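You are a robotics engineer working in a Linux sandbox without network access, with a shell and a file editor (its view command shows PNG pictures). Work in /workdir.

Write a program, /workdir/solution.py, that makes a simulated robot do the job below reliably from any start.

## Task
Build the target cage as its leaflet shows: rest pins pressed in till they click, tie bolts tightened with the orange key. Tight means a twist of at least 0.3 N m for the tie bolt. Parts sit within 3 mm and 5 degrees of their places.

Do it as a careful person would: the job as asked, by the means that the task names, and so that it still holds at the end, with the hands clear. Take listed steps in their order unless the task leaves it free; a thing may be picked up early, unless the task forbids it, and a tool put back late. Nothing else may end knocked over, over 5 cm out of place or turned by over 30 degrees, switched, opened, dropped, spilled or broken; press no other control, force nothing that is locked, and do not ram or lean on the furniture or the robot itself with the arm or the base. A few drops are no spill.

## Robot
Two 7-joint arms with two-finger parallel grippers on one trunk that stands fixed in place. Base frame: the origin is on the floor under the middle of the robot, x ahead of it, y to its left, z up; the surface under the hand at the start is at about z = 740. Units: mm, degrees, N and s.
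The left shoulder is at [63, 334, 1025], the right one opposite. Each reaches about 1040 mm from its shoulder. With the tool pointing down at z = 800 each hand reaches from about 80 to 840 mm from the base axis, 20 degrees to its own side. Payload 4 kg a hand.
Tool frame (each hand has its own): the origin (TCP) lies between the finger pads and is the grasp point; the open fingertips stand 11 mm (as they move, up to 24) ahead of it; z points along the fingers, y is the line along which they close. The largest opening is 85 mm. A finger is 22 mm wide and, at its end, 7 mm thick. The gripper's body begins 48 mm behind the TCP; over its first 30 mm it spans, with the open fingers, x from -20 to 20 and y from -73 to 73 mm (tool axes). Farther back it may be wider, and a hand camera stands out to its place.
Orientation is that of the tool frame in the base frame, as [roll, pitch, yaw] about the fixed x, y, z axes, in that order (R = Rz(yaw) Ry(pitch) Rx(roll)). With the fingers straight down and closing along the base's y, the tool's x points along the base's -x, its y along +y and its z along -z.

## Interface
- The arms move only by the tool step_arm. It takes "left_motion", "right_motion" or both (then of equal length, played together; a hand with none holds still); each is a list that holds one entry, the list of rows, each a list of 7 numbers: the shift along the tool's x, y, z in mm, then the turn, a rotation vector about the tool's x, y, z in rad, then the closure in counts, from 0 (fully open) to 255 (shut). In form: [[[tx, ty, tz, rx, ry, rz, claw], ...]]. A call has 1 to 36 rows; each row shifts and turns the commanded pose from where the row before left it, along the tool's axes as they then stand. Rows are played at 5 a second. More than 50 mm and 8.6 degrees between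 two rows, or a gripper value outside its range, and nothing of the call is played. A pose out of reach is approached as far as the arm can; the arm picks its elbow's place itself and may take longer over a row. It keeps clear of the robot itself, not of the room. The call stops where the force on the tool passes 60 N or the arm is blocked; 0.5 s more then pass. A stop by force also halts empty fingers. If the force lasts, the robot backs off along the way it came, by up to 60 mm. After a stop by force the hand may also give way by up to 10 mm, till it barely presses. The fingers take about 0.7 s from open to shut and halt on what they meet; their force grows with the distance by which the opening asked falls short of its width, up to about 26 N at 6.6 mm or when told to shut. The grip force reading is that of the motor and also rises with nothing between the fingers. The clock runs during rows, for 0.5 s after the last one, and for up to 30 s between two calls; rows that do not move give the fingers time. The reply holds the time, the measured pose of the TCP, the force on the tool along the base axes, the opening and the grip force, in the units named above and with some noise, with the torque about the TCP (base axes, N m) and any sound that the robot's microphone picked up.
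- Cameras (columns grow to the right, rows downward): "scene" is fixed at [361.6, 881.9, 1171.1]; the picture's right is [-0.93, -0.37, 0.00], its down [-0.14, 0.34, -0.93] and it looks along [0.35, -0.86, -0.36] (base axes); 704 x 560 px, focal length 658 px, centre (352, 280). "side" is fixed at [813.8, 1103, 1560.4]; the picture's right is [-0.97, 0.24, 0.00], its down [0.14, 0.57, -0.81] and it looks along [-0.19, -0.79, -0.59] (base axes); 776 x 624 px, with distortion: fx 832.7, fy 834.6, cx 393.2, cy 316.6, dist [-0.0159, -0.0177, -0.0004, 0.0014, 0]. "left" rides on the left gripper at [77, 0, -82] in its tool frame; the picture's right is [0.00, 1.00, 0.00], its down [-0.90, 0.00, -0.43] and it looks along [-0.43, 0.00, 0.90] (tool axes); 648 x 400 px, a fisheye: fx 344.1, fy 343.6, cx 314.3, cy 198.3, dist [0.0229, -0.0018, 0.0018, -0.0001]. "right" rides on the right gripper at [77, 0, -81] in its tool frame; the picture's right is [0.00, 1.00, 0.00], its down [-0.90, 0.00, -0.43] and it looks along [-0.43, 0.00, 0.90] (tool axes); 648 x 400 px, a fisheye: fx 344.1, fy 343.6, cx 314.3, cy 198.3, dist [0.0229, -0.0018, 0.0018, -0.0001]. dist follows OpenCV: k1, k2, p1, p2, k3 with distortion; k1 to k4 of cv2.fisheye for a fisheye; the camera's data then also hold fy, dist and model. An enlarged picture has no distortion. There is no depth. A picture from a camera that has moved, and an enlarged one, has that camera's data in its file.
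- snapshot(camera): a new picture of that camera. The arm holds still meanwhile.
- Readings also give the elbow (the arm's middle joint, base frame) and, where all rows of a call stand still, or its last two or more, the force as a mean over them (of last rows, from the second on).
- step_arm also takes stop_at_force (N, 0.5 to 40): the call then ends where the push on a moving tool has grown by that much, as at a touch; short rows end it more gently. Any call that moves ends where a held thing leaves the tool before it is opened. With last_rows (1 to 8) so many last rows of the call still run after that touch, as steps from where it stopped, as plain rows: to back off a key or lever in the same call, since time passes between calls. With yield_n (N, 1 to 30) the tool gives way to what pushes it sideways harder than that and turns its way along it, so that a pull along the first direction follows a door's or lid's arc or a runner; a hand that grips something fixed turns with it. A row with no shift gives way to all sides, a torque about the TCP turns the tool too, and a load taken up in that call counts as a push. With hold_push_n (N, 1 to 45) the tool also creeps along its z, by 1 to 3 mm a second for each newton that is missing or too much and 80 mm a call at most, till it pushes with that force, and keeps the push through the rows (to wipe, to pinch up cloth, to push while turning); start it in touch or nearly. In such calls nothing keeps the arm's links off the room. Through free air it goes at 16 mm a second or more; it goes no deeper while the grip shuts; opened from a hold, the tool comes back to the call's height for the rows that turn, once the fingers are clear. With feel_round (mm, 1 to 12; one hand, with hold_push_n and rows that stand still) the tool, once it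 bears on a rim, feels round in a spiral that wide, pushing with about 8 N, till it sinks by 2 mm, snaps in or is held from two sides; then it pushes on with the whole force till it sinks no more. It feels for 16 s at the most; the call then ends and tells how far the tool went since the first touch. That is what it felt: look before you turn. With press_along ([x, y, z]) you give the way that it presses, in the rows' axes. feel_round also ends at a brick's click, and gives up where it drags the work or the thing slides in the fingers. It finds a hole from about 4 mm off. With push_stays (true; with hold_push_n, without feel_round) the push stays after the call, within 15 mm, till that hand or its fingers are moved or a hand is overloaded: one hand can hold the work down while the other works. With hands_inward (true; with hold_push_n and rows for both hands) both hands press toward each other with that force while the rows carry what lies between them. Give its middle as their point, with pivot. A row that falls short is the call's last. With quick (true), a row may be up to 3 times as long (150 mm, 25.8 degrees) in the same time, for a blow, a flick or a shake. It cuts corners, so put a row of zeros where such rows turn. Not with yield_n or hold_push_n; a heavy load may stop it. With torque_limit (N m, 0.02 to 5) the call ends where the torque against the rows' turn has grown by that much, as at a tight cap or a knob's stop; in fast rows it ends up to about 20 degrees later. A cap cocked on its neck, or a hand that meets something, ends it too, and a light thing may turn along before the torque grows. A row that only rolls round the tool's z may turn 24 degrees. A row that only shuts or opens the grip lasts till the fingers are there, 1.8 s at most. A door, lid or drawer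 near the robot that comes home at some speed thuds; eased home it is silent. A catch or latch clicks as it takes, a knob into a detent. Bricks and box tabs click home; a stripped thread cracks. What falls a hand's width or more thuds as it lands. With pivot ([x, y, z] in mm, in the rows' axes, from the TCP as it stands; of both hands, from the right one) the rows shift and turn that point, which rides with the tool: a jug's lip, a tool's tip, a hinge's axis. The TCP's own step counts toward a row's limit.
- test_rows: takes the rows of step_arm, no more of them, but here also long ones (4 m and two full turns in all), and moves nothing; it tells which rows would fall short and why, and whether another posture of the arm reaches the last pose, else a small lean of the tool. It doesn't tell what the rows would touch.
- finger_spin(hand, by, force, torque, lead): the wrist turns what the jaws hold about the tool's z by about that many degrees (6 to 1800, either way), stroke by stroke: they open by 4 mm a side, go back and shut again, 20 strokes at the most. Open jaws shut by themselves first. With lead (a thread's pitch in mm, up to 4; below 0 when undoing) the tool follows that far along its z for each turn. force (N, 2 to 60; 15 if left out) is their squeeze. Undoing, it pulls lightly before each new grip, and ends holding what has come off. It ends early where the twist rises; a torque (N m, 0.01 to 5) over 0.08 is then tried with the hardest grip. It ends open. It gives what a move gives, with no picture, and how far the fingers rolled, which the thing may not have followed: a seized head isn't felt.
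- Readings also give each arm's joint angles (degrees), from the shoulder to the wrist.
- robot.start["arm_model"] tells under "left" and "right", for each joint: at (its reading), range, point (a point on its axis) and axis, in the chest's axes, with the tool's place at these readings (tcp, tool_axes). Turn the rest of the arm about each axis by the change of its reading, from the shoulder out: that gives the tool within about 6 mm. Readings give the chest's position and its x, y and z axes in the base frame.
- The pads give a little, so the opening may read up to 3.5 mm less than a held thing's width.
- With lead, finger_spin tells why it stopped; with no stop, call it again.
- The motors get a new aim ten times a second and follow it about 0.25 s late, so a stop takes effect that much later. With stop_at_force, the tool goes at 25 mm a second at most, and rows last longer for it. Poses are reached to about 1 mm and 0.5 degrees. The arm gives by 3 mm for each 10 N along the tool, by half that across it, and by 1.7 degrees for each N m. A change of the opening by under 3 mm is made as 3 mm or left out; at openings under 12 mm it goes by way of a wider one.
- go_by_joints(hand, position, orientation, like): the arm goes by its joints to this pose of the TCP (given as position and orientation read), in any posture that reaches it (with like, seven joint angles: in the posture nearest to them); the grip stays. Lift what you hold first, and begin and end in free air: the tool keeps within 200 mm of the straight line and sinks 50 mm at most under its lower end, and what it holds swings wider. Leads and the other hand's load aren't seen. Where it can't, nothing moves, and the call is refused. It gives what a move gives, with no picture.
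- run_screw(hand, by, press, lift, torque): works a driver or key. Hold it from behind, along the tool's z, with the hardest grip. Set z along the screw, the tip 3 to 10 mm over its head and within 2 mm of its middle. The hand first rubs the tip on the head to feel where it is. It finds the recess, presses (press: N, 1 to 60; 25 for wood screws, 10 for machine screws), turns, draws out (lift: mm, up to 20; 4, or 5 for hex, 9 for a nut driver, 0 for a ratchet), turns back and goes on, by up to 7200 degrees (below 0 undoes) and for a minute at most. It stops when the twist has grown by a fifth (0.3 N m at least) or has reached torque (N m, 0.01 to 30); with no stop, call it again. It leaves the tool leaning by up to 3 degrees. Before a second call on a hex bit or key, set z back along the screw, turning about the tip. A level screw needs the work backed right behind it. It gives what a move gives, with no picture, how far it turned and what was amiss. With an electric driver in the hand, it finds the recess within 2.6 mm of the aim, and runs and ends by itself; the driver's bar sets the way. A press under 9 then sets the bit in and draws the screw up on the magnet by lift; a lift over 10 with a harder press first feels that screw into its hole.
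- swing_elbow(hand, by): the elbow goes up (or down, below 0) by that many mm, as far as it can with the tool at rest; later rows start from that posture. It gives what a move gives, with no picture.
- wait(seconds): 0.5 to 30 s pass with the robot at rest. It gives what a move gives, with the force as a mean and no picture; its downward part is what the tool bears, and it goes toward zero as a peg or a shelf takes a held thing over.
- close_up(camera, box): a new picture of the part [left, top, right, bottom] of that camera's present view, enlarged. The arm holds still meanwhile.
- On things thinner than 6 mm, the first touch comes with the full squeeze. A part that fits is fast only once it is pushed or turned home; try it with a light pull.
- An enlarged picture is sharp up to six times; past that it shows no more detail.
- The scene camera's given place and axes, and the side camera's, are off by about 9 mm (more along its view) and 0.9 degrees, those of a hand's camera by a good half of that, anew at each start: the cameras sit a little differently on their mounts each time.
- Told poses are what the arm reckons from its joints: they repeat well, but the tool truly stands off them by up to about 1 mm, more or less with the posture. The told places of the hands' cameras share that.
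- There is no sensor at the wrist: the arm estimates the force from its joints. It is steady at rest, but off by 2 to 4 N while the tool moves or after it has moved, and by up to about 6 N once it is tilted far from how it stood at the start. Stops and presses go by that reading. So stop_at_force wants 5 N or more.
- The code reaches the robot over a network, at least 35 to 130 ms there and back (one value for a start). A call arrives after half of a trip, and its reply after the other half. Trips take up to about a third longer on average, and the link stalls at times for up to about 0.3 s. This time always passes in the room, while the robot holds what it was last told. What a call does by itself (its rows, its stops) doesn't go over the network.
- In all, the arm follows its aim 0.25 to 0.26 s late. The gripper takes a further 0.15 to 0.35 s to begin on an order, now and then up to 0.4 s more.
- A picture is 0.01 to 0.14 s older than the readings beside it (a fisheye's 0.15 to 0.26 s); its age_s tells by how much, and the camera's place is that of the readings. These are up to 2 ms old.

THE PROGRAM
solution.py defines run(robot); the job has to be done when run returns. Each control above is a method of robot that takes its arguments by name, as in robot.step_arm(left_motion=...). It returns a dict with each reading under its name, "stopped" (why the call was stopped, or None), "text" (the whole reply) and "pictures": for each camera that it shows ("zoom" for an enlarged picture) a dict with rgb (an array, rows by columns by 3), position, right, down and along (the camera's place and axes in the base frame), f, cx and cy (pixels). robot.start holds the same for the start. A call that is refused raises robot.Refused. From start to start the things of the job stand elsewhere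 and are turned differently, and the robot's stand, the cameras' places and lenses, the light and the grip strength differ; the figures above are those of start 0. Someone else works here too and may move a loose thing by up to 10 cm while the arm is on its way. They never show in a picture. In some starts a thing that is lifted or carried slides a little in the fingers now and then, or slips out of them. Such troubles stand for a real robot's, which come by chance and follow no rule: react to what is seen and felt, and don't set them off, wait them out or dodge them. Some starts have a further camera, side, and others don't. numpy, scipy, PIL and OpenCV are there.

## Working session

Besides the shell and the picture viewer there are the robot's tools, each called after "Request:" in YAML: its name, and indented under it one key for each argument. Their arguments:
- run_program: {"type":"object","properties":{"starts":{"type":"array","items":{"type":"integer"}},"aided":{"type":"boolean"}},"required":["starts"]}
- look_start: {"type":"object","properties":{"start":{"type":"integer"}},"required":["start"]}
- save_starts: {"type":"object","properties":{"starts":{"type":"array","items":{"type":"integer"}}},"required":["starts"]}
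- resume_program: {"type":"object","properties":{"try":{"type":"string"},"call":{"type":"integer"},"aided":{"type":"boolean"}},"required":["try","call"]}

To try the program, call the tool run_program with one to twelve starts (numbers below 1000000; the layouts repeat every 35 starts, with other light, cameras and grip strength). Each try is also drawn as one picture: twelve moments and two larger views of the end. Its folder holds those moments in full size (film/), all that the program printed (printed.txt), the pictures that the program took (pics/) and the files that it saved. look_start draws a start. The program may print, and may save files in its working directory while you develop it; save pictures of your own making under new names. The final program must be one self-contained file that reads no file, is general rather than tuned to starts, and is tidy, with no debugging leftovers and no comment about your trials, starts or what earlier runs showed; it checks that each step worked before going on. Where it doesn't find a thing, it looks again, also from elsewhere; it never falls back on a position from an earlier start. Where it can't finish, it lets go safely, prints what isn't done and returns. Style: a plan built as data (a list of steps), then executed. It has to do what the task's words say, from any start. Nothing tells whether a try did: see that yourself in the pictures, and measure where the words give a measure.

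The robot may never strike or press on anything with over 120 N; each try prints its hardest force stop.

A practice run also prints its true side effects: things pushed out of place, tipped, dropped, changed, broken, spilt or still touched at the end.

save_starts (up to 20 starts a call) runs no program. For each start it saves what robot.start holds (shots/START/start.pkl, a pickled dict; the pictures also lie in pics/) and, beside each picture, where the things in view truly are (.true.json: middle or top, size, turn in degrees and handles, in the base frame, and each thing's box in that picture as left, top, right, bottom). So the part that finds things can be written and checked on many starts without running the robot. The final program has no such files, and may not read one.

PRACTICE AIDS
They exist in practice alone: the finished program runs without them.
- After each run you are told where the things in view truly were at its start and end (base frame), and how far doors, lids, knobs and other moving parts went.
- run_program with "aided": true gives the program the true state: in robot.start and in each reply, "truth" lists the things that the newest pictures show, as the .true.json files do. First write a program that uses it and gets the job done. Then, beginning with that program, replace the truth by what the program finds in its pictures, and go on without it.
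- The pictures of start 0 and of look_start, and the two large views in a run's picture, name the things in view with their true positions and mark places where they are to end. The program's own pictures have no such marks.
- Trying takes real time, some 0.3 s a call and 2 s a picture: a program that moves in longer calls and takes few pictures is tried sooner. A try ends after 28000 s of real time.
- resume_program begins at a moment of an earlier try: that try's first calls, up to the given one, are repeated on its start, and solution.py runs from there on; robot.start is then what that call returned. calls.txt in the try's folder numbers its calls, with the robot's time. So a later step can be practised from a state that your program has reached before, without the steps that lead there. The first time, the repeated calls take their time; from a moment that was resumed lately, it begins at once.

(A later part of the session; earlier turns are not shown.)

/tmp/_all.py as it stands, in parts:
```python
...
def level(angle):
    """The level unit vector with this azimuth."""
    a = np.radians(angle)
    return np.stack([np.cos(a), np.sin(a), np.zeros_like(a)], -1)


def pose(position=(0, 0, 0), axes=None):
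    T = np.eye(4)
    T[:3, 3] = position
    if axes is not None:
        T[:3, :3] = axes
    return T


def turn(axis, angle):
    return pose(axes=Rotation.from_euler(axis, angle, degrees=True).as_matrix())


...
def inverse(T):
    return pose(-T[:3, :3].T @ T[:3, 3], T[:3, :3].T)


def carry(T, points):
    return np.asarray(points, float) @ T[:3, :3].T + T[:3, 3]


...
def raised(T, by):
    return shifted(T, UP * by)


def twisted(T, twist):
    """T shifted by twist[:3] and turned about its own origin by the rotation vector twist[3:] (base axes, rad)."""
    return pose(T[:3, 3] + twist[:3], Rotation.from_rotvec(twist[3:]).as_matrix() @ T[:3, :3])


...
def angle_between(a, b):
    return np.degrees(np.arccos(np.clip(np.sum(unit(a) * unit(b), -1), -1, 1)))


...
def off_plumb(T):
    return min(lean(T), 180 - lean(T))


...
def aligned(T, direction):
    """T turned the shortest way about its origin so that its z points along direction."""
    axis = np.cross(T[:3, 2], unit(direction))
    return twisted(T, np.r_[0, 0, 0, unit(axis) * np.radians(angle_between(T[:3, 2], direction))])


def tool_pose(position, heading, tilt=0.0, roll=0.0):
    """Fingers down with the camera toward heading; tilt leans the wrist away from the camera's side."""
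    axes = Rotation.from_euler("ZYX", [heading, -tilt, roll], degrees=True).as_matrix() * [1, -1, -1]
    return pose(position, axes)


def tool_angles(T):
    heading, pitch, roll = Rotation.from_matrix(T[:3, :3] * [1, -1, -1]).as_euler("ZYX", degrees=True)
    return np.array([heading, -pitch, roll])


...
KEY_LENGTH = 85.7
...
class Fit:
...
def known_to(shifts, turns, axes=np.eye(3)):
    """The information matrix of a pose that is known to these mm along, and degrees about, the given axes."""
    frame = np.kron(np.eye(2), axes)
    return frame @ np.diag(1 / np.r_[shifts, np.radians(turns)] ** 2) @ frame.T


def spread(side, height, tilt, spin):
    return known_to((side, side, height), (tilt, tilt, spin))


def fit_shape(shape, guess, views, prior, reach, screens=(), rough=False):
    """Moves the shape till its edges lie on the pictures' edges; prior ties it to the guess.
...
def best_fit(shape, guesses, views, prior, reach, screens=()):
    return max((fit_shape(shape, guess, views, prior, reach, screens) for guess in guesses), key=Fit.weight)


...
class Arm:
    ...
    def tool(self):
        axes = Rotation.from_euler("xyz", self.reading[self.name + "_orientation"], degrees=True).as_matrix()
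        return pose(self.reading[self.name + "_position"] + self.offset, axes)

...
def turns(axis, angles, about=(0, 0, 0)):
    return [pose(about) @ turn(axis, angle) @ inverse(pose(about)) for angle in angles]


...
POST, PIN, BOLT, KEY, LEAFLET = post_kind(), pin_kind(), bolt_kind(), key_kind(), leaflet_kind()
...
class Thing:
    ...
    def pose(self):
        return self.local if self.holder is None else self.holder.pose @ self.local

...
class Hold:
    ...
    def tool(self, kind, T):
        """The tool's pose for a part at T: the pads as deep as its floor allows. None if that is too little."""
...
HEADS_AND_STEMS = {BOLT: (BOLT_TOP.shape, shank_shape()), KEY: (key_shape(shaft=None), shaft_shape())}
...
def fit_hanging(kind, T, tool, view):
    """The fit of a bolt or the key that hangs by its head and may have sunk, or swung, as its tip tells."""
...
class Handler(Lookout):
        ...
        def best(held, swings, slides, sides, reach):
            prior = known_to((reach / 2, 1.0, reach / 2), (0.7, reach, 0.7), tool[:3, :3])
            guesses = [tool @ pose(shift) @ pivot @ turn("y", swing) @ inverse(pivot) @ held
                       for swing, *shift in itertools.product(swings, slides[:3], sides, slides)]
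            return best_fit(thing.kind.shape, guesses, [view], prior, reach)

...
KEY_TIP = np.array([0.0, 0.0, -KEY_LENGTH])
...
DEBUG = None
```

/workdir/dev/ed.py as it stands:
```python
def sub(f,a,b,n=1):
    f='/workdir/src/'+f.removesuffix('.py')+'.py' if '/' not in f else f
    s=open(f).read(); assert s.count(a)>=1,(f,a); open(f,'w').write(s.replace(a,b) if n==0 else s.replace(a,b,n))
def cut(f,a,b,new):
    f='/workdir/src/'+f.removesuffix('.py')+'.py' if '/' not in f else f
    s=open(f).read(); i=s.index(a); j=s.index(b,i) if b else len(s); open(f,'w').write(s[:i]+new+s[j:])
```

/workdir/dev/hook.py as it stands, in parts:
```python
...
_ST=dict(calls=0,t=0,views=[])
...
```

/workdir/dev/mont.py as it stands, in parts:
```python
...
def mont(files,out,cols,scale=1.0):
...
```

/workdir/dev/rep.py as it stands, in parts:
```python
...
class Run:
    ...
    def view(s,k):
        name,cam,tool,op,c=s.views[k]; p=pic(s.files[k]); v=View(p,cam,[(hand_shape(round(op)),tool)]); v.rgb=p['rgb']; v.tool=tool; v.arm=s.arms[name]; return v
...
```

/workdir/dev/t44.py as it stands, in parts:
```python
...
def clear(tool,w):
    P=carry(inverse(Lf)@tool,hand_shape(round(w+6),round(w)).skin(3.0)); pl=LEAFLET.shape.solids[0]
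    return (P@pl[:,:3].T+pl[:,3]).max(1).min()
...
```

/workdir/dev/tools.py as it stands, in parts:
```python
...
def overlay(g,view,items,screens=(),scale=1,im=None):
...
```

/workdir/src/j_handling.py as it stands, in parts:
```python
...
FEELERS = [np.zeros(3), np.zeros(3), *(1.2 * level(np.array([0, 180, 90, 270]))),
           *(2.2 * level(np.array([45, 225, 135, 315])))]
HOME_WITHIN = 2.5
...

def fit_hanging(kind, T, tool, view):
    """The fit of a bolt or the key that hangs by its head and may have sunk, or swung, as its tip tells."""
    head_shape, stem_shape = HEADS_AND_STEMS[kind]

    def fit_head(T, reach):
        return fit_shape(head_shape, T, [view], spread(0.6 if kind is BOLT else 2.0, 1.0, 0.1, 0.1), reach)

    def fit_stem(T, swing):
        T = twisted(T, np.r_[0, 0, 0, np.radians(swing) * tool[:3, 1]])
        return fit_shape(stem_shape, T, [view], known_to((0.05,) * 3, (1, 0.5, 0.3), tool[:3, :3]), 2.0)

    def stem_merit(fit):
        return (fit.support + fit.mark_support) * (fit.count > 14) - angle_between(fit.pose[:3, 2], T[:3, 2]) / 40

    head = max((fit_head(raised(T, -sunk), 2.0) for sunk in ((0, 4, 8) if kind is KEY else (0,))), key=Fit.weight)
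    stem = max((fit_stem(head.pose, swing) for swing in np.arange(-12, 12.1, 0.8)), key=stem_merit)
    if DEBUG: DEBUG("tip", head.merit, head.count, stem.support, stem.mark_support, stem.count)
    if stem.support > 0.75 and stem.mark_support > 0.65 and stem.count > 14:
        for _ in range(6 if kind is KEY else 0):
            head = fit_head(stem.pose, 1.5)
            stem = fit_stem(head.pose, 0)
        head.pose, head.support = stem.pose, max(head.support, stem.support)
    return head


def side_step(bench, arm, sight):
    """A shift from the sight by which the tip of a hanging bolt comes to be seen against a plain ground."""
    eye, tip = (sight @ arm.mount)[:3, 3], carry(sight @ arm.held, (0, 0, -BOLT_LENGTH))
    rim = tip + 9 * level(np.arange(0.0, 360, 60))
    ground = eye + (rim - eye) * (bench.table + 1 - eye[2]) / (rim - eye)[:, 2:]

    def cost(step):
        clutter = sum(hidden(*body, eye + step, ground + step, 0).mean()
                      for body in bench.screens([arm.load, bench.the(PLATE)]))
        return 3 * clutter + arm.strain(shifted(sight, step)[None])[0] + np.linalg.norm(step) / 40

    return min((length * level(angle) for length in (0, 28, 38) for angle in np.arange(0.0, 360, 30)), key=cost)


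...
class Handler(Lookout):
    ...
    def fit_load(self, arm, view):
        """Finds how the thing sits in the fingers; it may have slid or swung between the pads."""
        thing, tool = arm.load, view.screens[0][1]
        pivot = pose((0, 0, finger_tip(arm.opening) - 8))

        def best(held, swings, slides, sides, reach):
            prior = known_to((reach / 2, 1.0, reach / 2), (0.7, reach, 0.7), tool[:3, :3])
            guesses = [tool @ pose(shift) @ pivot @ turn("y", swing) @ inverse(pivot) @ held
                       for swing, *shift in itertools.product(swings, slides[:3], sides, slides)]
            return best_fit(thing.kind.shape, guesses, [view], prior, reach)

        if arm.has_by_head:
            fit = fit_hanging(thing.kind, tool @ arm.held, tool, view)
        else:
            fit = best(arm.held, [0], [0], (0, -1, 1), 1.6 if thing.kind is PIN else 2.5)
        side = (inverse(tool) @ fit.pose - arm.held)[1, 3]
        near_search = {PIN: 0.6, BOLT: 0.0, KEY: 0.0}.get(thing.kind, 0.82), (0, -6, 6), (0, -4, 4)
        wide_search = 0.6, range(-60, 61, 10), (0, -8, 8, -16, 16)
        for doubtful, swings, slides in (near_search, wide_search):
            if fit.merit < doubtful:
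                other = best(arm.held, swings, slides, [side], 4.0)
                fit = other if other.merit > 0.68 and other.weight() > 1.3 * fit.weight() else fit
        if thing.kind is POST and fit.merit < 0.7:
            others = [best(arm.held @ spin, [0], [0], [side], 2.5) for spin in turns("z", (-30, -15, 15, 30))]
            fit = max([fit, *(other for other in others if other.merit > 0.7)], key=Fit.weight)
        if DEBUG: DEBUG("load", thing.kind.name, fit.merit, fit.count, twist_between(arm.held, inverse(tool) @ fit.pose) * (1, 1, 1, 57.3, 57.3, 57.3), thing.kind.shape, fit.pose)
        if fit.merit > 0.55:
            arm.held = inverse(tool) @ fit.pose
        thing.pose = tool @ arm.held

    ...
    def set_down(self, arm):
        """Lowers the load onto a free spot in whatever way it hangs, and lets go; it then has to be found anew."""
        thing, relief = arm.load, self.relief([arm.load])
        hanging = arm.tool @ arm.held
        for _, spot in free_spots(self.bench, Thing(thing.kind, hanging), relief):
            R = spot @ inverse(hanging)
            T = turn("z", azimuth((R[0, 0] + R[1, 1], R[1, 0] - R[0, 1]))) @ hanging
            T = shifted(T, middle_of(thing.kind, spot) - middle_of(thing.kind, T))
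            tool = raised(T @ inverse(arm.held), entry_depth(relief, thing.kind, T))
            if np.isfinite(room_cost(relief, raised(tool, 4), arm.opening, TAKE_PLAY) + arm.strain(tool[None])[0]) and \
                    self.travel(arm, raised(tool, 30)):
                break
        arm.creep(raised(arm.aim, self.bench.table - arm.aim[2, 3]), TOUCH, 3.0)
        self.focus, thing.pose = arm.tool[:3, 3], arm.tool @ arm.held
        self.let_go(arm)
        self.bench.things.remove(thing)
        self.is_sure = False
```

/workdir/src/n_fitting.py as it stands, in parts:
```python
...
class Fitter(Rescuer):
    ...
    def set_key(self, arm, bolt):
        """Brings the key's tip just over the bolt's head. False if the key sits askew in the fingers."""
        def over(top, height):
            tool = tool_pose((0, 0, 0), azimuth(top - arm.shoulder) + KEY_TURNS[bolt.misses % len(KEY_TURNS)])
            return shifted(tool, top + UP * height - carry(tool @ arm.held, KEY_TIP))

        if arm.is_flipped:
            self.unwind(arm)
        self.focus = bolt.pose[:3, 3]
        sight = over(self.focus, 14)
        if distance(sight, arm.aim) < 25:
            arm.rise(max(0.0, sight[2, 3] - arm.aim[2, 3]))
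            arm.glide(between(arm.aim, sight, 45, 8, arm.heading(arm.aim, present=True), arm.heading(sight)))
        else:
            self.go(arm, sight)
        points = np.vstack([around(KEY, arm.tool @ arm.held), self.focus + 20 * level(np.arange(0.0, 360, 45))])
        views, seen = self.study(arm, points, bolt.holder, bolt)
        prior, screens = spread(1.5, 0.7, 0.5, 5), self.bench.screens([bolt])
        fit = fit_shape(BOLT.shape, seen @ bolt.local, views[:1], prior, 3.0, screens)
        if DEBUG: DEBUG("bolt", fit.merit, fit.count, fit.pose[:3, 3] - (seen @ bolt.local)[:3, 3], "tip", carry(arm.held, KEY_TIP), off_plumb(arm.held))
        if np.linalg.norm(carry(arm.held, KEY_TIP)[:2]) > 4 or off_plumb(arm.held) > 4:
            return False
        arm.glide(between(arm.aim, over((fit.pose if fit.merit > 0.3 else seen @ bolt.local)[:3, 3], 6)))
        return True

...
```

```bash
cd /workdir/dev; cat > p.py <<'E'
from ed import *
cut('j_handling','def fit_hanging','def side_step','''def fit_hanging(kind, T, tool, view):
    """The fit of a bolt or the key that hangs by its head and may have sunk, or swung.

    The tip tells the swing best. The key's handle tells it roughly, and so shows up what only looks like the tip.
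    """
    head_shape, stem_shape = HEADS_AND_STEMS[kind]

    def swung(T, swing):
        return twisted(T, np.r_[0, 0, 0, np.radians(swing) * tool[:3, 1]])

    def fit_head(T, reach):
        return fit_shape(head_shape, T, [view], spread(0.6 if kind is BOLT else 2.0, 1.0, 0.1, 0.1), reach)

    def fit_stem(T):
        return fit_shape(stem_shape, T, [view], known_to((0.05,) * 3, (1, 0.5, 0.3), tool[:3, :3]), 2.0)

    def stem_merit(fit):
        return (fit.support + fit.mark_support) * (fit.count > 14) - angle_between(fit.pose[:3, 2], T[:3, 2]) / 40

    guesses = [raised(T, -sunk) for sunk in ((0, 4, 8, 12) if kind is KEY else (0,))]
    head = max((fit_head(guess, 2.0) for guess in guesses), key=Fit.weight)
    if kind is KEY and head.merit < 0.95:
        guesses = [swung(guess, swing) for guess in guesses for swing in range(-12, 13, 2)]
        other = best_fit(head_shape, guesses, [view], known_to((2, 1, 2), (0.1, 2, 0.1), tool[:3, :3]), 2.0)
        head = other if other.count > 1.1 * head.count else head
    stem = max((fit_stem(swung(head.pose, swing)) for swing in np.arange(-12, 12.1, 0.8)), key=stem_merit)
    if DEBUG: DEBUG("tip", head.merit, head.count, stem.support, stem.mark_support, stem.count)
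    if stem.support > 0.75 and stem.mark_support > 0.65 and stem.count > 14:
        both = head
        for _ in range(6 if kind is KEY else 0):
            both = fit_head(stem.pose, 1.5)
            stem = fit_stem(both.pose)
        if both.count >= 0.88 * head.count:
            return Fit(stem.pose, max(both.support, stem.support), both.mark_support, both.count)
    return head


''')
sub('j_handling','''            others = [best(arm.held @ spin, [0], [0], [side], 2.5) for spin in turns("z", (-30, -15, 15, 30))]
''','''            others = [best(spun, [0], [0], [side], 2.5) for spun in arm.held @ turns("z", (-30, -15, 15, 30))
                      if abs(np.ptp(carry(spun, POST.shape.hull)[:, 1]) - arm.opening) < 1.6]
''')
sub('j_handling','''        """Lowers the load onto a free spot in whatever way it hangs, and lets go; it then has to be found anew."""
        thing, relief = arm.load, self.relief([arm.load])
        hanging = arm.tool @ arm.held
''','''        """Lowers the load onto a free spot as it hangs, aslant if it would topple; it then has to be found anew."""
        thing, relief = arm.load, self.relief([arm.load])
        hanging = (tool_pose(arm.tool[:3, 3], tool_angles(arm.tool)[0], 55) if arm.has_by_head else arm.tool) @ arm.held
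''')
sub('n_fitting','''False if the key sits askew in the fingers.''','''False if the key has slid or swung in the fingers.''')
sub('n_fitting','''        if np.linalg.norm(carry(arm.held, KEY_TIP)[:2]) > 4 or off_plumb(arm.held) > 4:
''','''        tip = carry(arm.held, KEY_TIP)
        if np.linalg.norm(tip[:2]) > 4 or tip[2] > KEY_LENGTH + 11 or off_plumb(arm.held) > 4:
''')
E
python3 p.py; cat > t95.py <<'E'
from rep import *
from rep import _ST,_KINDS
import rep,sys
rep.DEBUG=None; rep.fit_hanging.__globals__['DEBUG']=None
for name in sys.argv[1:]:
    r=Run(name); out=[]; H=None; t0=time.process_time()
    for n,k,nm,T in _ST['fits']:
        if nm!='key': continue
        v=r.view(n); tool=v.tool
        if k!='load': H=None; continue
        old=inverse(tool)@T
        if np.linalg.norm(old[:3,3])>32: continue
        if H is None: H=pose((0,0,5))@turn('x',180) if old[0,0]>0 else pose((0,0,5))@turn('y',180)
        f=fit_hanging(KEY,tool@H,tool,v); H=inverse(tool)@f.pose
        a,b=carry(old,KEY_TIP),carry(H,KEY_TIP)
        out.append(f'{n}:{b[0]:.1f},{b[2]:.0f}'+(f'<{a[0]:.1f},{a[2]:.0f}|{f.count}>' if np.linalg.norm(a-b)>1 else ''))
    print(name[9:],' '.join(out),'cpu %.1f'%((time.process_time()-t0)/max(len(out),1)))
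E
for s in 032_start110 032_start109 032_start112 032_start113 032_start114 032_start115 032_start116 032_start117 027_start76 027_start85 027_start88 027_start87; do python3 t95.py $s & done; wait
```

```text
87 142:0.7,94 144:1.9,95<0.1,97|79> 146:1.7,95<-0.3,96|78> 148:-0.3,97 150:-0.1,96 152:0.4,98 154:0.2,98 156:0.1,99 158:0.4,98 160:0.5,98 162:0.1,99 164:0.1,99 166:0.0,99 168:0.4,99 170:-0.2,99 cpu 0.5
115 187:0.1,90 189:0.3,92 191:0.5,91 193:0.5,91 195:0.4,92 197:0.6,91 199:0.6,92 201:0.3,93 203:0.3,94 205:0.4,93 207:0.6,93 209:0.9,94 211:0.9,94 cpu 0.7
109 131:0.1,89 133:-0.1,89 135:0.0,89 137:0.1,89 139:0.2,89 141:0.2,89 143:0.2,90 145:0.2,89 147:0.3,89 149:0.3,89 151:0.3,89 153:0.3,89 155:0.3,89 157:0.1,90 cpu 0.7
114 137:0.5,91 139:0.5,94 141:0.5,94 143:0.7,94 145:0.7,94 147:0.6,97 149:0.9,96 151:0.7,96 153:0.6,96 155:0.5,97 157:0.4,97 159:0.4,97 161:0.5,97 163:0.0,98 cpu 0.7
113 196:0.4,99<0.2,100|78> 198:0.3,99 200:0.2,99 202:0.4,99 204:0.3,99 206:0.2,99 208:0.0,98 210:-0.2,98 212:-0.3,98 214:-0.6,99 216:-0.2,98 218:-0.6,98 220:-0.6,98 222:-0.8,99 cpu 0.8
117 133:0.0,91 135:-0.3,98 137:-0.3,98 139:-0.2,98 141:-0.2,98 143:-0.2,98 145:-0.1,97 147:0.1,97 149:0.1,99 151:0.4,98 153:0.4,98 155:0.1,99 157:-0.0,99 cpu 0.9
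116 137:-1.8,90<0.1,90|77> 139:-1.8,90<0.3,89|77> 141:0.0,89 143:0.1,89 145:0.1,89 147:-0.6,91 149:-0.5,91 151:-0.8,91 153:-0.5,91 155:-0.3,90 157:-0.1,94 159:-0.2,98 161:-0.7,97 cpu 1.0
85 145:-1.0,89<1.1,89|77> 147:-0.9,89<1.3,89|77> 149:1.9,89 151:1.9,89 153:1.9,89 155:1.8,89 164:-0.1,90 166:-0.2,90 168:-0.6,90 177:-0.6,90 179:-0.5,90 181:0.1,90 183:0.3,90 185:0.4,90 187:0.9,89 189:0.1,90 191:0.0,90 193:0.1,90 195:0.6,90 cpu 0.8
112 127:0.3,91 129:0.3,91 131:0.4,90 133:0.1,91 138:0.6,91 140:-4.9,91<0.7,91|70> 142:-1.3,90 144:-1.4,91 146:-1.7,91 151:-0.2,91 153:-0.2,91 155:-0.4,91 157:-0.5,92 159:-0.4,91 161:-0.7,91 163:-1.1,92 cpu 0.9
88 144:0.7,98 146:0.9,97 148:0.2,97 150:0.1,97 152:0.0,97 154:0.1,97 156:-6.3,100<-1.0,100|73> 158:-0.4,99 160:-0.3,99 162:-0.4,98 164:-0.4,98 166:-0.8,98 168:-0.3,98 170:-0.6,99 cpu 1.2
76 161:0.5,90 163:0.4,90 165:-0.0,94 167:-0.3,94 169:-0.5,94 178:-0.3,91 180:-0.3,91 182:-0.5,90 184:-2.3,98 186:-0.2,98 188:-0.9,98 190:-0.8,98 192:-0.9,98 194:-1.0,98 196:-0.4,98 198:-0.7,98<-2.5,99|84> 200:-1.4,98 cpu 1.1
110 150:0.2,92 152:0.1,92 154:-0.2,92 156:-0.1,95 158:0.6,98 160:0.8,97 162:0.6,98 164:0.7,97 166:0.7,97<6.1,98|78> 168:0.5,98<6.1,98|78> 170:0.5,98<6.1,98|78> 172:0.5,98<6.1,98|78> 174:0.5,98<6.2,98|78> 176:0.5,98<6.2,98|78> 178:0.5,98<6.2,98|78> 180:0.5,98<6.2,98|78> 182:0.5,98<6.2,98|78> 184:0.5,98<6.2,98|78> 186:2.0,99 188:2.0,99 193:-5.5,102<1.7,100|62> 195:-5.6,102<3.7,100|67> 197:-1.1,101<3.7,100|75> 199:-1.0,101<4.0,99|77> 201:-1.0,101<3.7,99|77> 203:-0.8,100<3.9,99|72> 205:-0.8,100<4.2,99|71> 207:-0.8,100<4.6,98|72> 209:-0.8,100<4.6,98|72> 211:-0.8,100<4.7,98|72> 213:-0.8,100<4.6,98|72> 215:-0.8,100<4.6,98|72> 217:-0.8,100<4.7,98|72> 219:-0.8,100<4.6,98|72> 221:-0.8,100<4.6,98|72> 223:-0.8,100<4.6,98|72> 225:-0.8,100<4.6,98|72>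 227:-0.8,100<4.6,98|72> 229:-0.8,100<4.6,98|72> 231:-0.8,100<4.6,98|72> 233:-0.8,100<4.6,98|72> 235:-0.8,100<4.6,98|72> 237:-0.8,100<4.6,98|72> 239:-0.8,100<4.6,98|72> 241:-0.8,100<4.6,98|75> 243:-0.8,100<4.6,98|75> 245:-0.8,100<4.6,98|78> cpu 0.6
```

```bash
cd /workdir/dev; cat > t96.py <<'E'
from rep import *
from rep import _ST,_KINDS
import sys
hs,ss=HEADS_AND_STEMS[KEY]
ims=[]
for spec in sys.argv[1:]:
    name,n0=spec.split(':'); r=Run(name)
    for n,k,nm,T in _ST['fits']:
        if n!=int(n0) or k!='load': continue
        v=r.view(n); tool=v.tool
        for sunk in (-4,0,4):
            row=[]
            for sw in range(-6,7):
                G=twisted(raised(T,-sunk),np.r_[0,0,0,np.radians(sw)*tool[:3,1]])
                f=fit_shape(hs,G,[v],known_to((2,1,2),(.1,2,.1),tool[:3,:3]),2.0); H=inverse(tool)@f.pose
                row.append('%d/%d:%.1f'%(f.count,f.shown,carry(H,KEY_TIP)[0]))
            print(spec,sunk,' '.join(row))
        im=overlay(v,[(KEY.shape,T)]); ims.append(cv2.resize(im,(648,648)))
mont(ims,'/workdir/v/a.png',3,.8)
E
python3 t96.py 032_start112:140 027_start88:156 032_start110:193 027_start85:145 032_start116:137 027_start87:144; grep -E "\|v(138|140|142|144|146)\] (tip|load)" ../runs/032_start112/log.txt;  grep -E "\|v(154|156|158)\] (tip|load)" ../runs/027_start88/log.txt
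```

```text
032_start112:140 -4 65/95:-7.7 62/95:-6.2 62/95:-4.5 60/95:-3.2 37/79:-2.5 33/77:-1.1 34/77:0.5 36/80:1.9 52/93:5.1 52/93:6.3 50/84:7.6 49/77:8.9 47/76:10.1
032_start112:140 0 57/79:-7.5 63/79:-6.2 72/79:-4.6 69/80:-3.3 74/95:-2.3 74/95:-1.5 72/94:-0.7 71/94:0.3 59/93:2.5 57/93:4.6 59/93:6.4 58/93:8.2 52/93:9.9
032_start112:140 4 55/79:-9.4 59/79:-7.8 59/79:-6.4 60/79:-5.3 47/78:-3.1 44/78:-1.0 47/77:0.4 50/76:1.8 50/76:3.3 51/76:5.0 51/76:6.4 48/76:7.8 50/76:9.0
027_start88:156 -4 58/91:-9.3 59/91:-7.8 59/95:-6.3 60/95:-4.8 61/95:-3.1 58/95:-1.5 69/95:1.1 68/95:2.1 68/95:2.9 64/95:4.5 59/94:5.7 57/93:6.9 55/93:8.2
027_start88:156 0 63/91:-8.5 71/95:-7.1 71/95:-6.0 71/95:-5.1 72/95:-4.2 72/95:-3.3 76/95:-2.3 62/95:0.3 62/96:1.8 62/96:3.2 60/96:4.6 60/96:6.0 60/94:7.5
027_start88:156 4 35/92:-9.9 34/92:-8.6 34/92:-7.2 36/96:-5.7 39/96:-4.2 46/96:-3.0 56/96:-1.3 56/95:0.3 56/95:1.9 58/95:3.3 58/95:4.8 56/95:6.2 57/93:7.7
032_start110:193 -4 38/75:-6.6 38/76:-5.0 37/76:-3.6 37/78:-2.0 37/80:-0.5 44/83:1.0 44/89:2.6 47/95:4.3 57/78:6.3 56/78:7.6 53/78:8.8 48/77:10.1 42/77:11.3
032_start110:193 0 48/74:-7.8 50/73:-6.2 69/74:-3.6 73/75:-2.3 75/78:-0.5 67/78:0.4 67/78:1.6 62/78:2.6 59/78:3.6 60/78:5.0 49/76:6.6 39/78:9.0 39/77:10.6
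032_start110:193 4 62/73:-8.5 68/73:-7.1 69/72:-5.5 68/72:-4.4 57/74:-1.9 56/76:-0.5 55/76:0.7 53/76:2.0 48/76:3.5 49/76:5.1 49/76:6.6 48/76:8.2 47/75:9.8
027_start85:145 -4 56/73:-7.4 55/73:-6.0 54/73:-4.6 55/74:-3.1 55/74:-2.0 74/78:0.8 75/77:2.0 75/77:3.4 75/77:4.3 57/76:6.1 54/75:7.4 54/74:8.6 52/73:9.8
027_start85:145 0 63/79:-6.9 70/77:-4.7 75/77:-2.9 75/77:-2.1 77/77:-1.4 77/77:-0.8 77/77:-0.2 76/76:0.4 60/76:3.5 59/76:5.2 57/76:6.7 55/77:8.1 54/77:9.6
027_start85:145 4 53/77:-9.0 28/77:-6.6 26/78:-5.1 26/78:-3.6 27/78:-2.0 44/77:-1.6 49/76:0.5 54/75:2.6 51/75:4.3 50/76:5.8 50/76:7.2 50/76:8.6 53/76:10.1
032_start116:137 -4 53/73:-8.7 52/75:-7.3 52/72:-5.9 55/74:-4.5 57/77:-3.0 33/77:-1.8 32/77:-0.3 31/76:1.2 28/76:2.7 24/76:4.2 51/83:7.2 49/80:8.4 45/80:9.7
032_start116:137 0 57/79:-8.1 57/79:-6.8 77/82:-3.2 77/82:-2.1 77/82:-1.5 77/82:-1.1 77/82:-0.6 75/82:0.1 76/82:0.9 62/81:3.1 61/82:4.1 55/82:6.9 57/82:8.4
032_start116:137 4 49/84:-9.5 53/84:-8.4 66/83:-6.8 72/81:-4.9 74/81:-3.5 59/82:-1.7 53/82:0.4 54/82:1.8 55/82:3.1 53/82:4.6 54/82:6.0 55/82:7.4 55/82:8.9
027_start87:144 -4 56/79:-8.1 55/79:-7.0 59/79:-5.3 60/79:-4.1 63/80:-2.5 76/81:-0.2 77/80:0.9 78/80:2.3 74/79:3.4 57/77:5.1 53/77:6.4 54/77:7.8 50/77:8.9
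027_start87:144 0 63/78:-7.8 75/78:-5.6 77/78:-4.1 78/78:-3.2 77/78:-2.4 78/79:-1.7 78/79:-1.1 77/78:-0.2 77/78:0.8 58/77:4.3 57/78:5.7 57/78:7.4 57/78:9.0
027_start87:144 4 63/79:-10.1 64/78:-8.6 51/79:-7.4 63/79:-5.7 53/84:-3.6 52/84:-1.8 53/84:-0.2 53/78:1.6 56/81:3.3 53/79:4.8 55/79:6.2 57/79:7.7 57/79:9.0
[2007|  60|t905|c562|v138] tip 0.84 66 0.49 0.67 37
[2007|  60|t905|c562|v138] load key 0.84 66 [0.3, -0.35, -0.25, 0.0, -0.0, 0.0]
[2238|  60|t977|c569|v140] tip 0.72 57 0.82 0.6 49
[2238|  60|t977|c569|v140] load key 0.72 57 [-0.06, -0.02, -0.08, -0.0, -0.0, -0.0]
[2426|  61|t1048|c576|v142] tip 0.71 62 0.92 0.75 55
[2426|  61|t1048|c576|v142] load key 0.87 76 [0.01, -0.06, -0.41, 0.05, -1.3, 0.02]
[2621|  62|t1110|c589|v144] tip 0.84 79 0.87 1.0 54
[2621|  62|t1110|c589|v144] load key 0.86 79 [-0.25, -0.15, 0.39, -0.09, 0.08, 0.05]
[2632|  63|t1116|c593|v146] tip 0.87 82 0.98 0.95 61
[2632|  63|t1116|c593|v146] load key 0.94 82 [-0.15, -0.02, 0.35, -0.04, -0.09, 0.08]
[2508|  85|t1112|c629|v154] tip 0.83 80 0.85 1.0 46
[2508|  85|t1112|c629|v154] load key 0.87 83 [0.65, 0.0, -0.71, 0.33, -0.4, 0.01]
[2517|  86|t1115|c633|v156] tip 0.65 62 0.96 0.83 50
[2517|  86|t1115|c633|v156] load key 0.85 64 [-1.32, 0.05, 3.17, 0.02, 0.18, 0.01]
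[2671|  86|t1182|c640|v158] tip 0.72 68 0.93 0.93 50
[2671|  86|t1182|c640|v158] load key 0.89 75 [0.4, -0.09, -1.01, -0.16, 0.13, 0.03]
```

View /workdir/v/a.png

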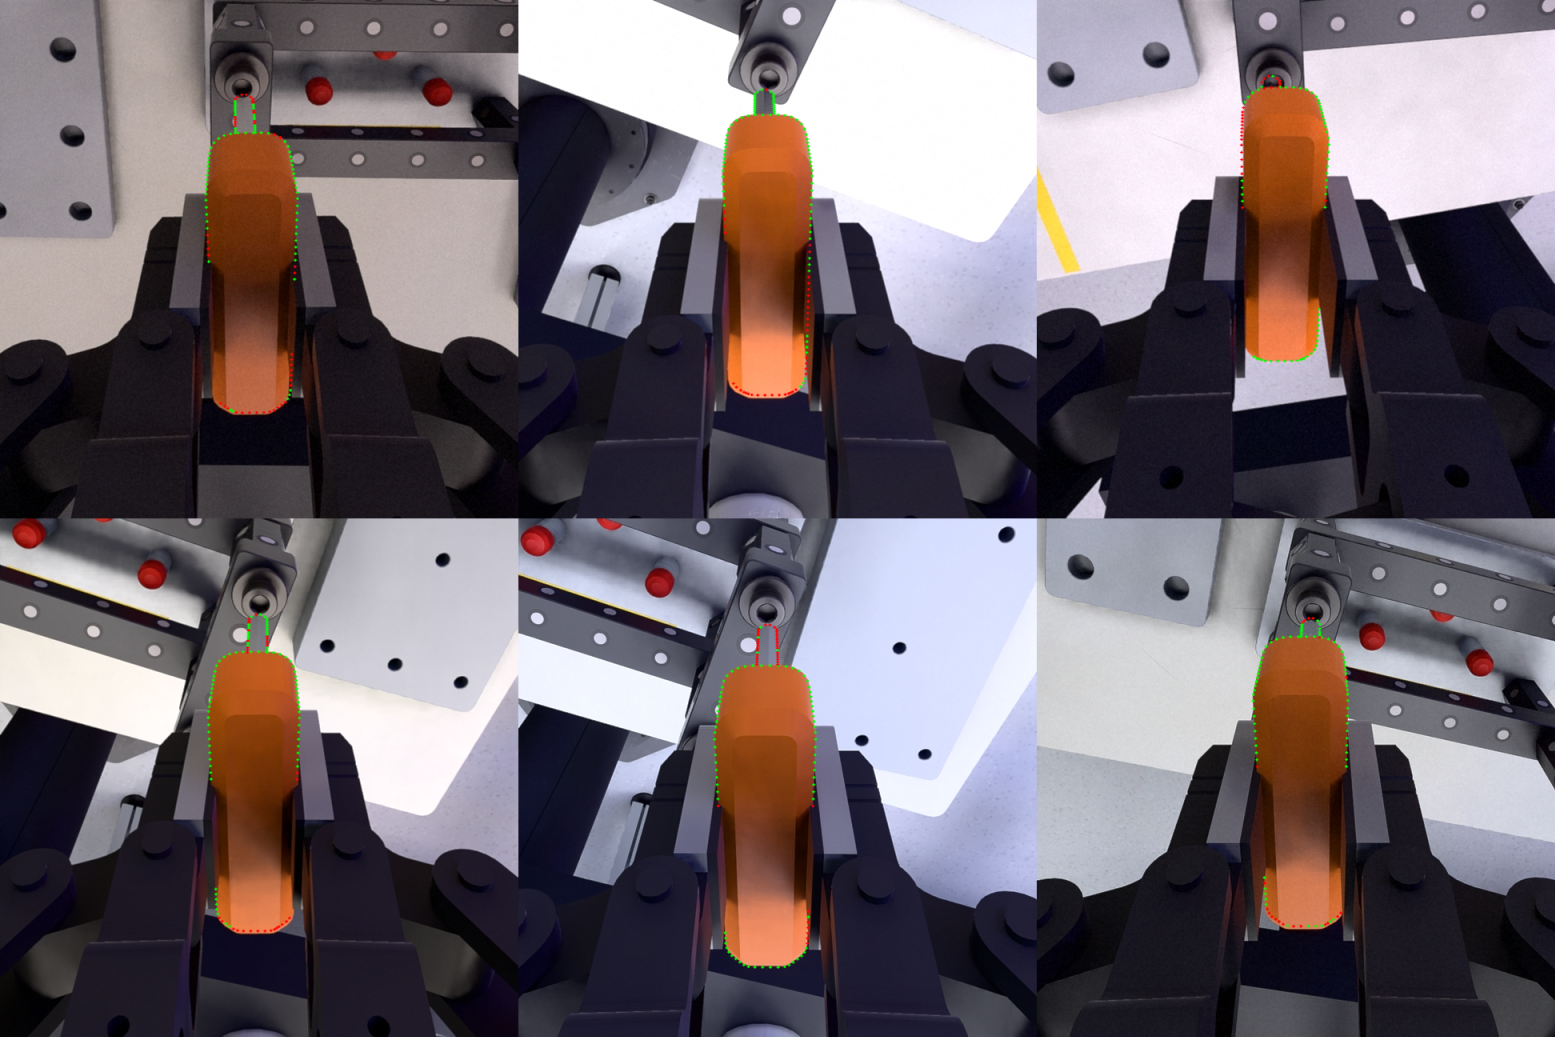

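```bash
cd /workdir/dev; cat > p.py <<'E'
from ed import *
cut('j_handling','def fit_hanging','def side_step','''def fit_hanging(kind, T, tool, view):
    """The fit of a bolt or the key that hangs by its head and may have sunk, or swung, as its tip tells.

    The key's handle can hide the tip, so a swing only counts if the handle's outline bears it out.
    """
    head_shape, stem_shape = HEADS_AND_STEMS[kind]

    def fit_head(T, reach, sinks=(0,)):
        prior = spread(0.6 if kind is BOLT else 2.0, 1.0, 0.1, 0.1)
        return best_fit(head_shape, [raised(T, -sunk) for sunk in sinks], [view], prior, reach)

    def fit_stem(T, swing):
        T = twisted(T, np.r_[0, 0, 0, np.radians(swing) * tool[:3, 1]])
        return fit_shape(stem_shape, T, [view], known_to((0.05,) * 3, (1, 0.5, 0.3), tool[:3, :3]), 2.0)

    def stem_merit(fit):
        return (fit.support + fit.mark_support) * (fit.count > 14) - angle_between(fit.pose[:3, 2], T[:3, 2]) / 40

    if kind is KEY:
        head, straight = (fit_head(guess, 2.0, range(0, 13, 2)) for guess in (T, aligned(T, -tool[:3, 2])))
        head = straight if straight.count > 1.08 * head.count else head
    else:
        head = fit_head(T, 2.0)
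    both, stem = head, max((fit_stem(head.pose, swing) for swing in np.arange(-12, 12.1, 0.8)), key=stem_merit)
    if DEBUG: DEBUG("tip", head.merit, head.count, stem.support, stem.mark_support, stem.count)
    if stem.support > 0.75 and stem.mark_support > 0.65 and stem.count > 14:
        for _ in range(6 if kind is KEY else 0):
            both = fit_head(stem.pose, 1.5)
            stem = fit_stem(both.pose, 0)
        if DEBUG: DEBUG("both", both.count, head.count, stem.support, stem.count)
        if both.count >= 0.85 * head.count:
            return Fit(stem.pose, max(both.support, stem.support), both.mark_support, both.count)
    return head


''')
sub('j_handling','''*(2.2 * level(np.array([45, 225, 135, 315])))]''','''*(2.2 * level(np.array([45, 225, 135, 315]))), *(3.6 * level(np.array([0, 180])))]''')
sub('n_fitting','KEY_LENGTH + 11','KEY_LENGTH + 18')
E
python3 p.py; cat > t95.py <<'E'
from rep import *
from rep import _ST,_KINDS
import rep,sys
notes=[]
def dbg(k,*a):
    if k=='both' and a[0]<.85*a[1]: notes.append('VETO%d/%d(%.2f,%d)'%a)
rep.fit_hanging.__globals__['DEBUG']=dbg
for name in sys.argv[1:]:
    r=Run(name); out=[]; H=None; t0=time.process_time(); N=0
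    for n,k,nm,T in _ST['fits']:
        if nm!='key': continue
        v=r.view(n); tool=v.tool
        if k!='load': H=None; continue
        old=inverse(tool)@T
        if np.linalg.norm(old[:3,3])>32: continue
        if H is None: H=pose((0,0,3.8))@turn('x',180) if old[0,0]>0 else pose((0,0,3.8))@turn('y',180)
        notes.clear(); f=fit_hanging(KEY,tool@H,tool,v); H=inverse(tool)@f.pose; N+=1
        a,b=carry(old,KEY_TIP),carry(H,KEY_TIP)
        if np.linalg.norm(a-b)>1 or notes: out.append(f'{n}:{b[0]:.1f},{b[2]:.0f}<{a[0]:.1f},{a[2]:.0f}|{f.count}>'+''.join(notes))
    print(name[9:],N,' '.join(out[:22]),'cpu %.1f'%((time.process_time()-t0)/max(N,1)))
E
ls -d ../runs/032* ../runs/027* | xargs -n1 basename | xargs -P 12 -n 2 python3 t95.py
```

```text
71 13  cpu 0.7
72 13 141:1.3,90<0.6,92|76> cpu 0.7
104 14  cpu 0.7
70 13 129:0.1,89<-0.4,90|77> 131:0.2,89<-0.4,90|77> 151:-0.9,91<-0.3,89|72> cpu 0.7
116 13 159:0.4,96<-0.2,98|82> cpu 0.7
117 13  cpu 0.8
88 14 156:-0.2,98<-1.0,100|83> cpu 0.7
90 13 142:1.2,89<0.8,90|78> 154:1.2,91<0.6,93|78> cpu 0.7
114 14  cpu 0.7
115 13  cpu 0.7
118 13  cpu 0.7
119 14  cpu 0.7
95 17  cpu 0.7
98 13  cpu 0.7
121 13  cpu 0.7
124 19 137:1.0,92<1.7,91|81> 143:-2.1,99<-3.3,99|74> 145:-3.2,98<-3.9,99|82> 147:-3.6,98<-4.2,99|77> 149:-3.8,99<-4.4,99|74> 158:1.2,93<0.8,95|76> 160:1.2,93<0.9,94|76> 162:1.0,93<-0.1,94|80> 164:1.0,93<-0.2,94|76> 166:1.0,93<-0.1,94|75> 168:1.1,93<-0.0,94|75> cpu 0.7
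73 14 153:-1.1,92<-0.6,91|67> cpu 0.7
76 17 182:0.1,91<-0.5,90|90> 184:0.1,97<-1.5,98|77> cpu 0.7
112 16 140:1.0,90<0.7,91|69> cpu 0.7
113 14 196:0.6,98<0.2,100|78> cpu 0.7
85 19 177:0.9,90<0.1,91|77> cpu 0.7
87 15 144:-0.2,96<0.1,97|78> cpu 0.7
109 14 131:0.8,89<0.1,89|75> cpu 0.7
110 47 166:0.7,97<6.1,98|78>VETO57/78(0.76,39) 168:0.5,98<6.1,98|78> 170:0.5,98<6.1,98|78> 172:0.5,98<6.1,98|78> 174:0.5,98<6.2,98|78> 176:0.5,98<6.2,98|78> 178:0.5,98<6.2,98|78> 180:0.5,98<6.2,98|78> 182:0.5,98<6.2,98|78> 184:0.5,98<6.2,98|78> 186:1.5,99<2.4,99|78> 193:1.2,101<1.7,100|58> 195:0.3,101<3.7,100|74>VETO57/74(0.86,30) 197:0.2,101<3.7,100|77> 199:0.2,101<4.0,99|78> 201:0.3,100<3.7,99|77> 203:0.4,100<3.9,99|78> 205:0.5,100<4.2,99|76> 207:0.4,100<4.6,98|78> 209:0.5,100<4.6,98|78> 211:0.4,100<4.7,98|78> 213:0.4,100<4.6,98|78> cpu 0.5
```

```bash
cd /workdir; ls; ls runs 2>/dev/null | tail -5; cat dev/b.sh; cat dev/final.py; wc -l src/*
```

```text
dev
pics
runs
shots
solution.py
src
start0
v
032_start117
032_start118
032_start119
032_start121
032_start124
#!/bin/bash
cd /workdir; cat src/*.py dev/hook.py dev/$1.py > solution.py
if [ -n "$2" ]; then sed -i "s#^RESUME=None#RESUME='/workdir/runs/$2'#" solution.py; fi
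python3 -c "
OFFLINE=1
exec(open('solution.py').read())"; python3 -m pyflakes solution.py 2>/dev/null | head
import glob,re,sys
s=''.join(open(f).read() for f in sorted(glob.glob('/workdir/src/[a-o]_*.py')))
s=''.join(l for l in s.splitlines(True) if not l.lstrip().startswith('if DEBUG'))
s=re.sub(r'\n+(# -{20,} )',r'\n\n\n\1',s)
assert 'DEBUG' not in s
open(sys.argv[1] if len(sys.argv)>1 else '/workdir/solution.py','w').write(s)
   123 src/a_geometry.py
   256 src/b_shapes.py
   342 src/c_vision.py
   207 src/d_arms.py
   282 src/e_bench.py
    82 src/f_routes.py
   248 src/g_search.py
   206 src/h_moves.py
   230 src/i_looking.py
   417 src/j_handling.py
   110 src/k_choosing.py
   107 src/l_sliding.py
   212 src/m_rescue.py
   193 src/n_fitting.py
    63 src/o_plan.py
     2 src/z_debug.py
  3080 total
```

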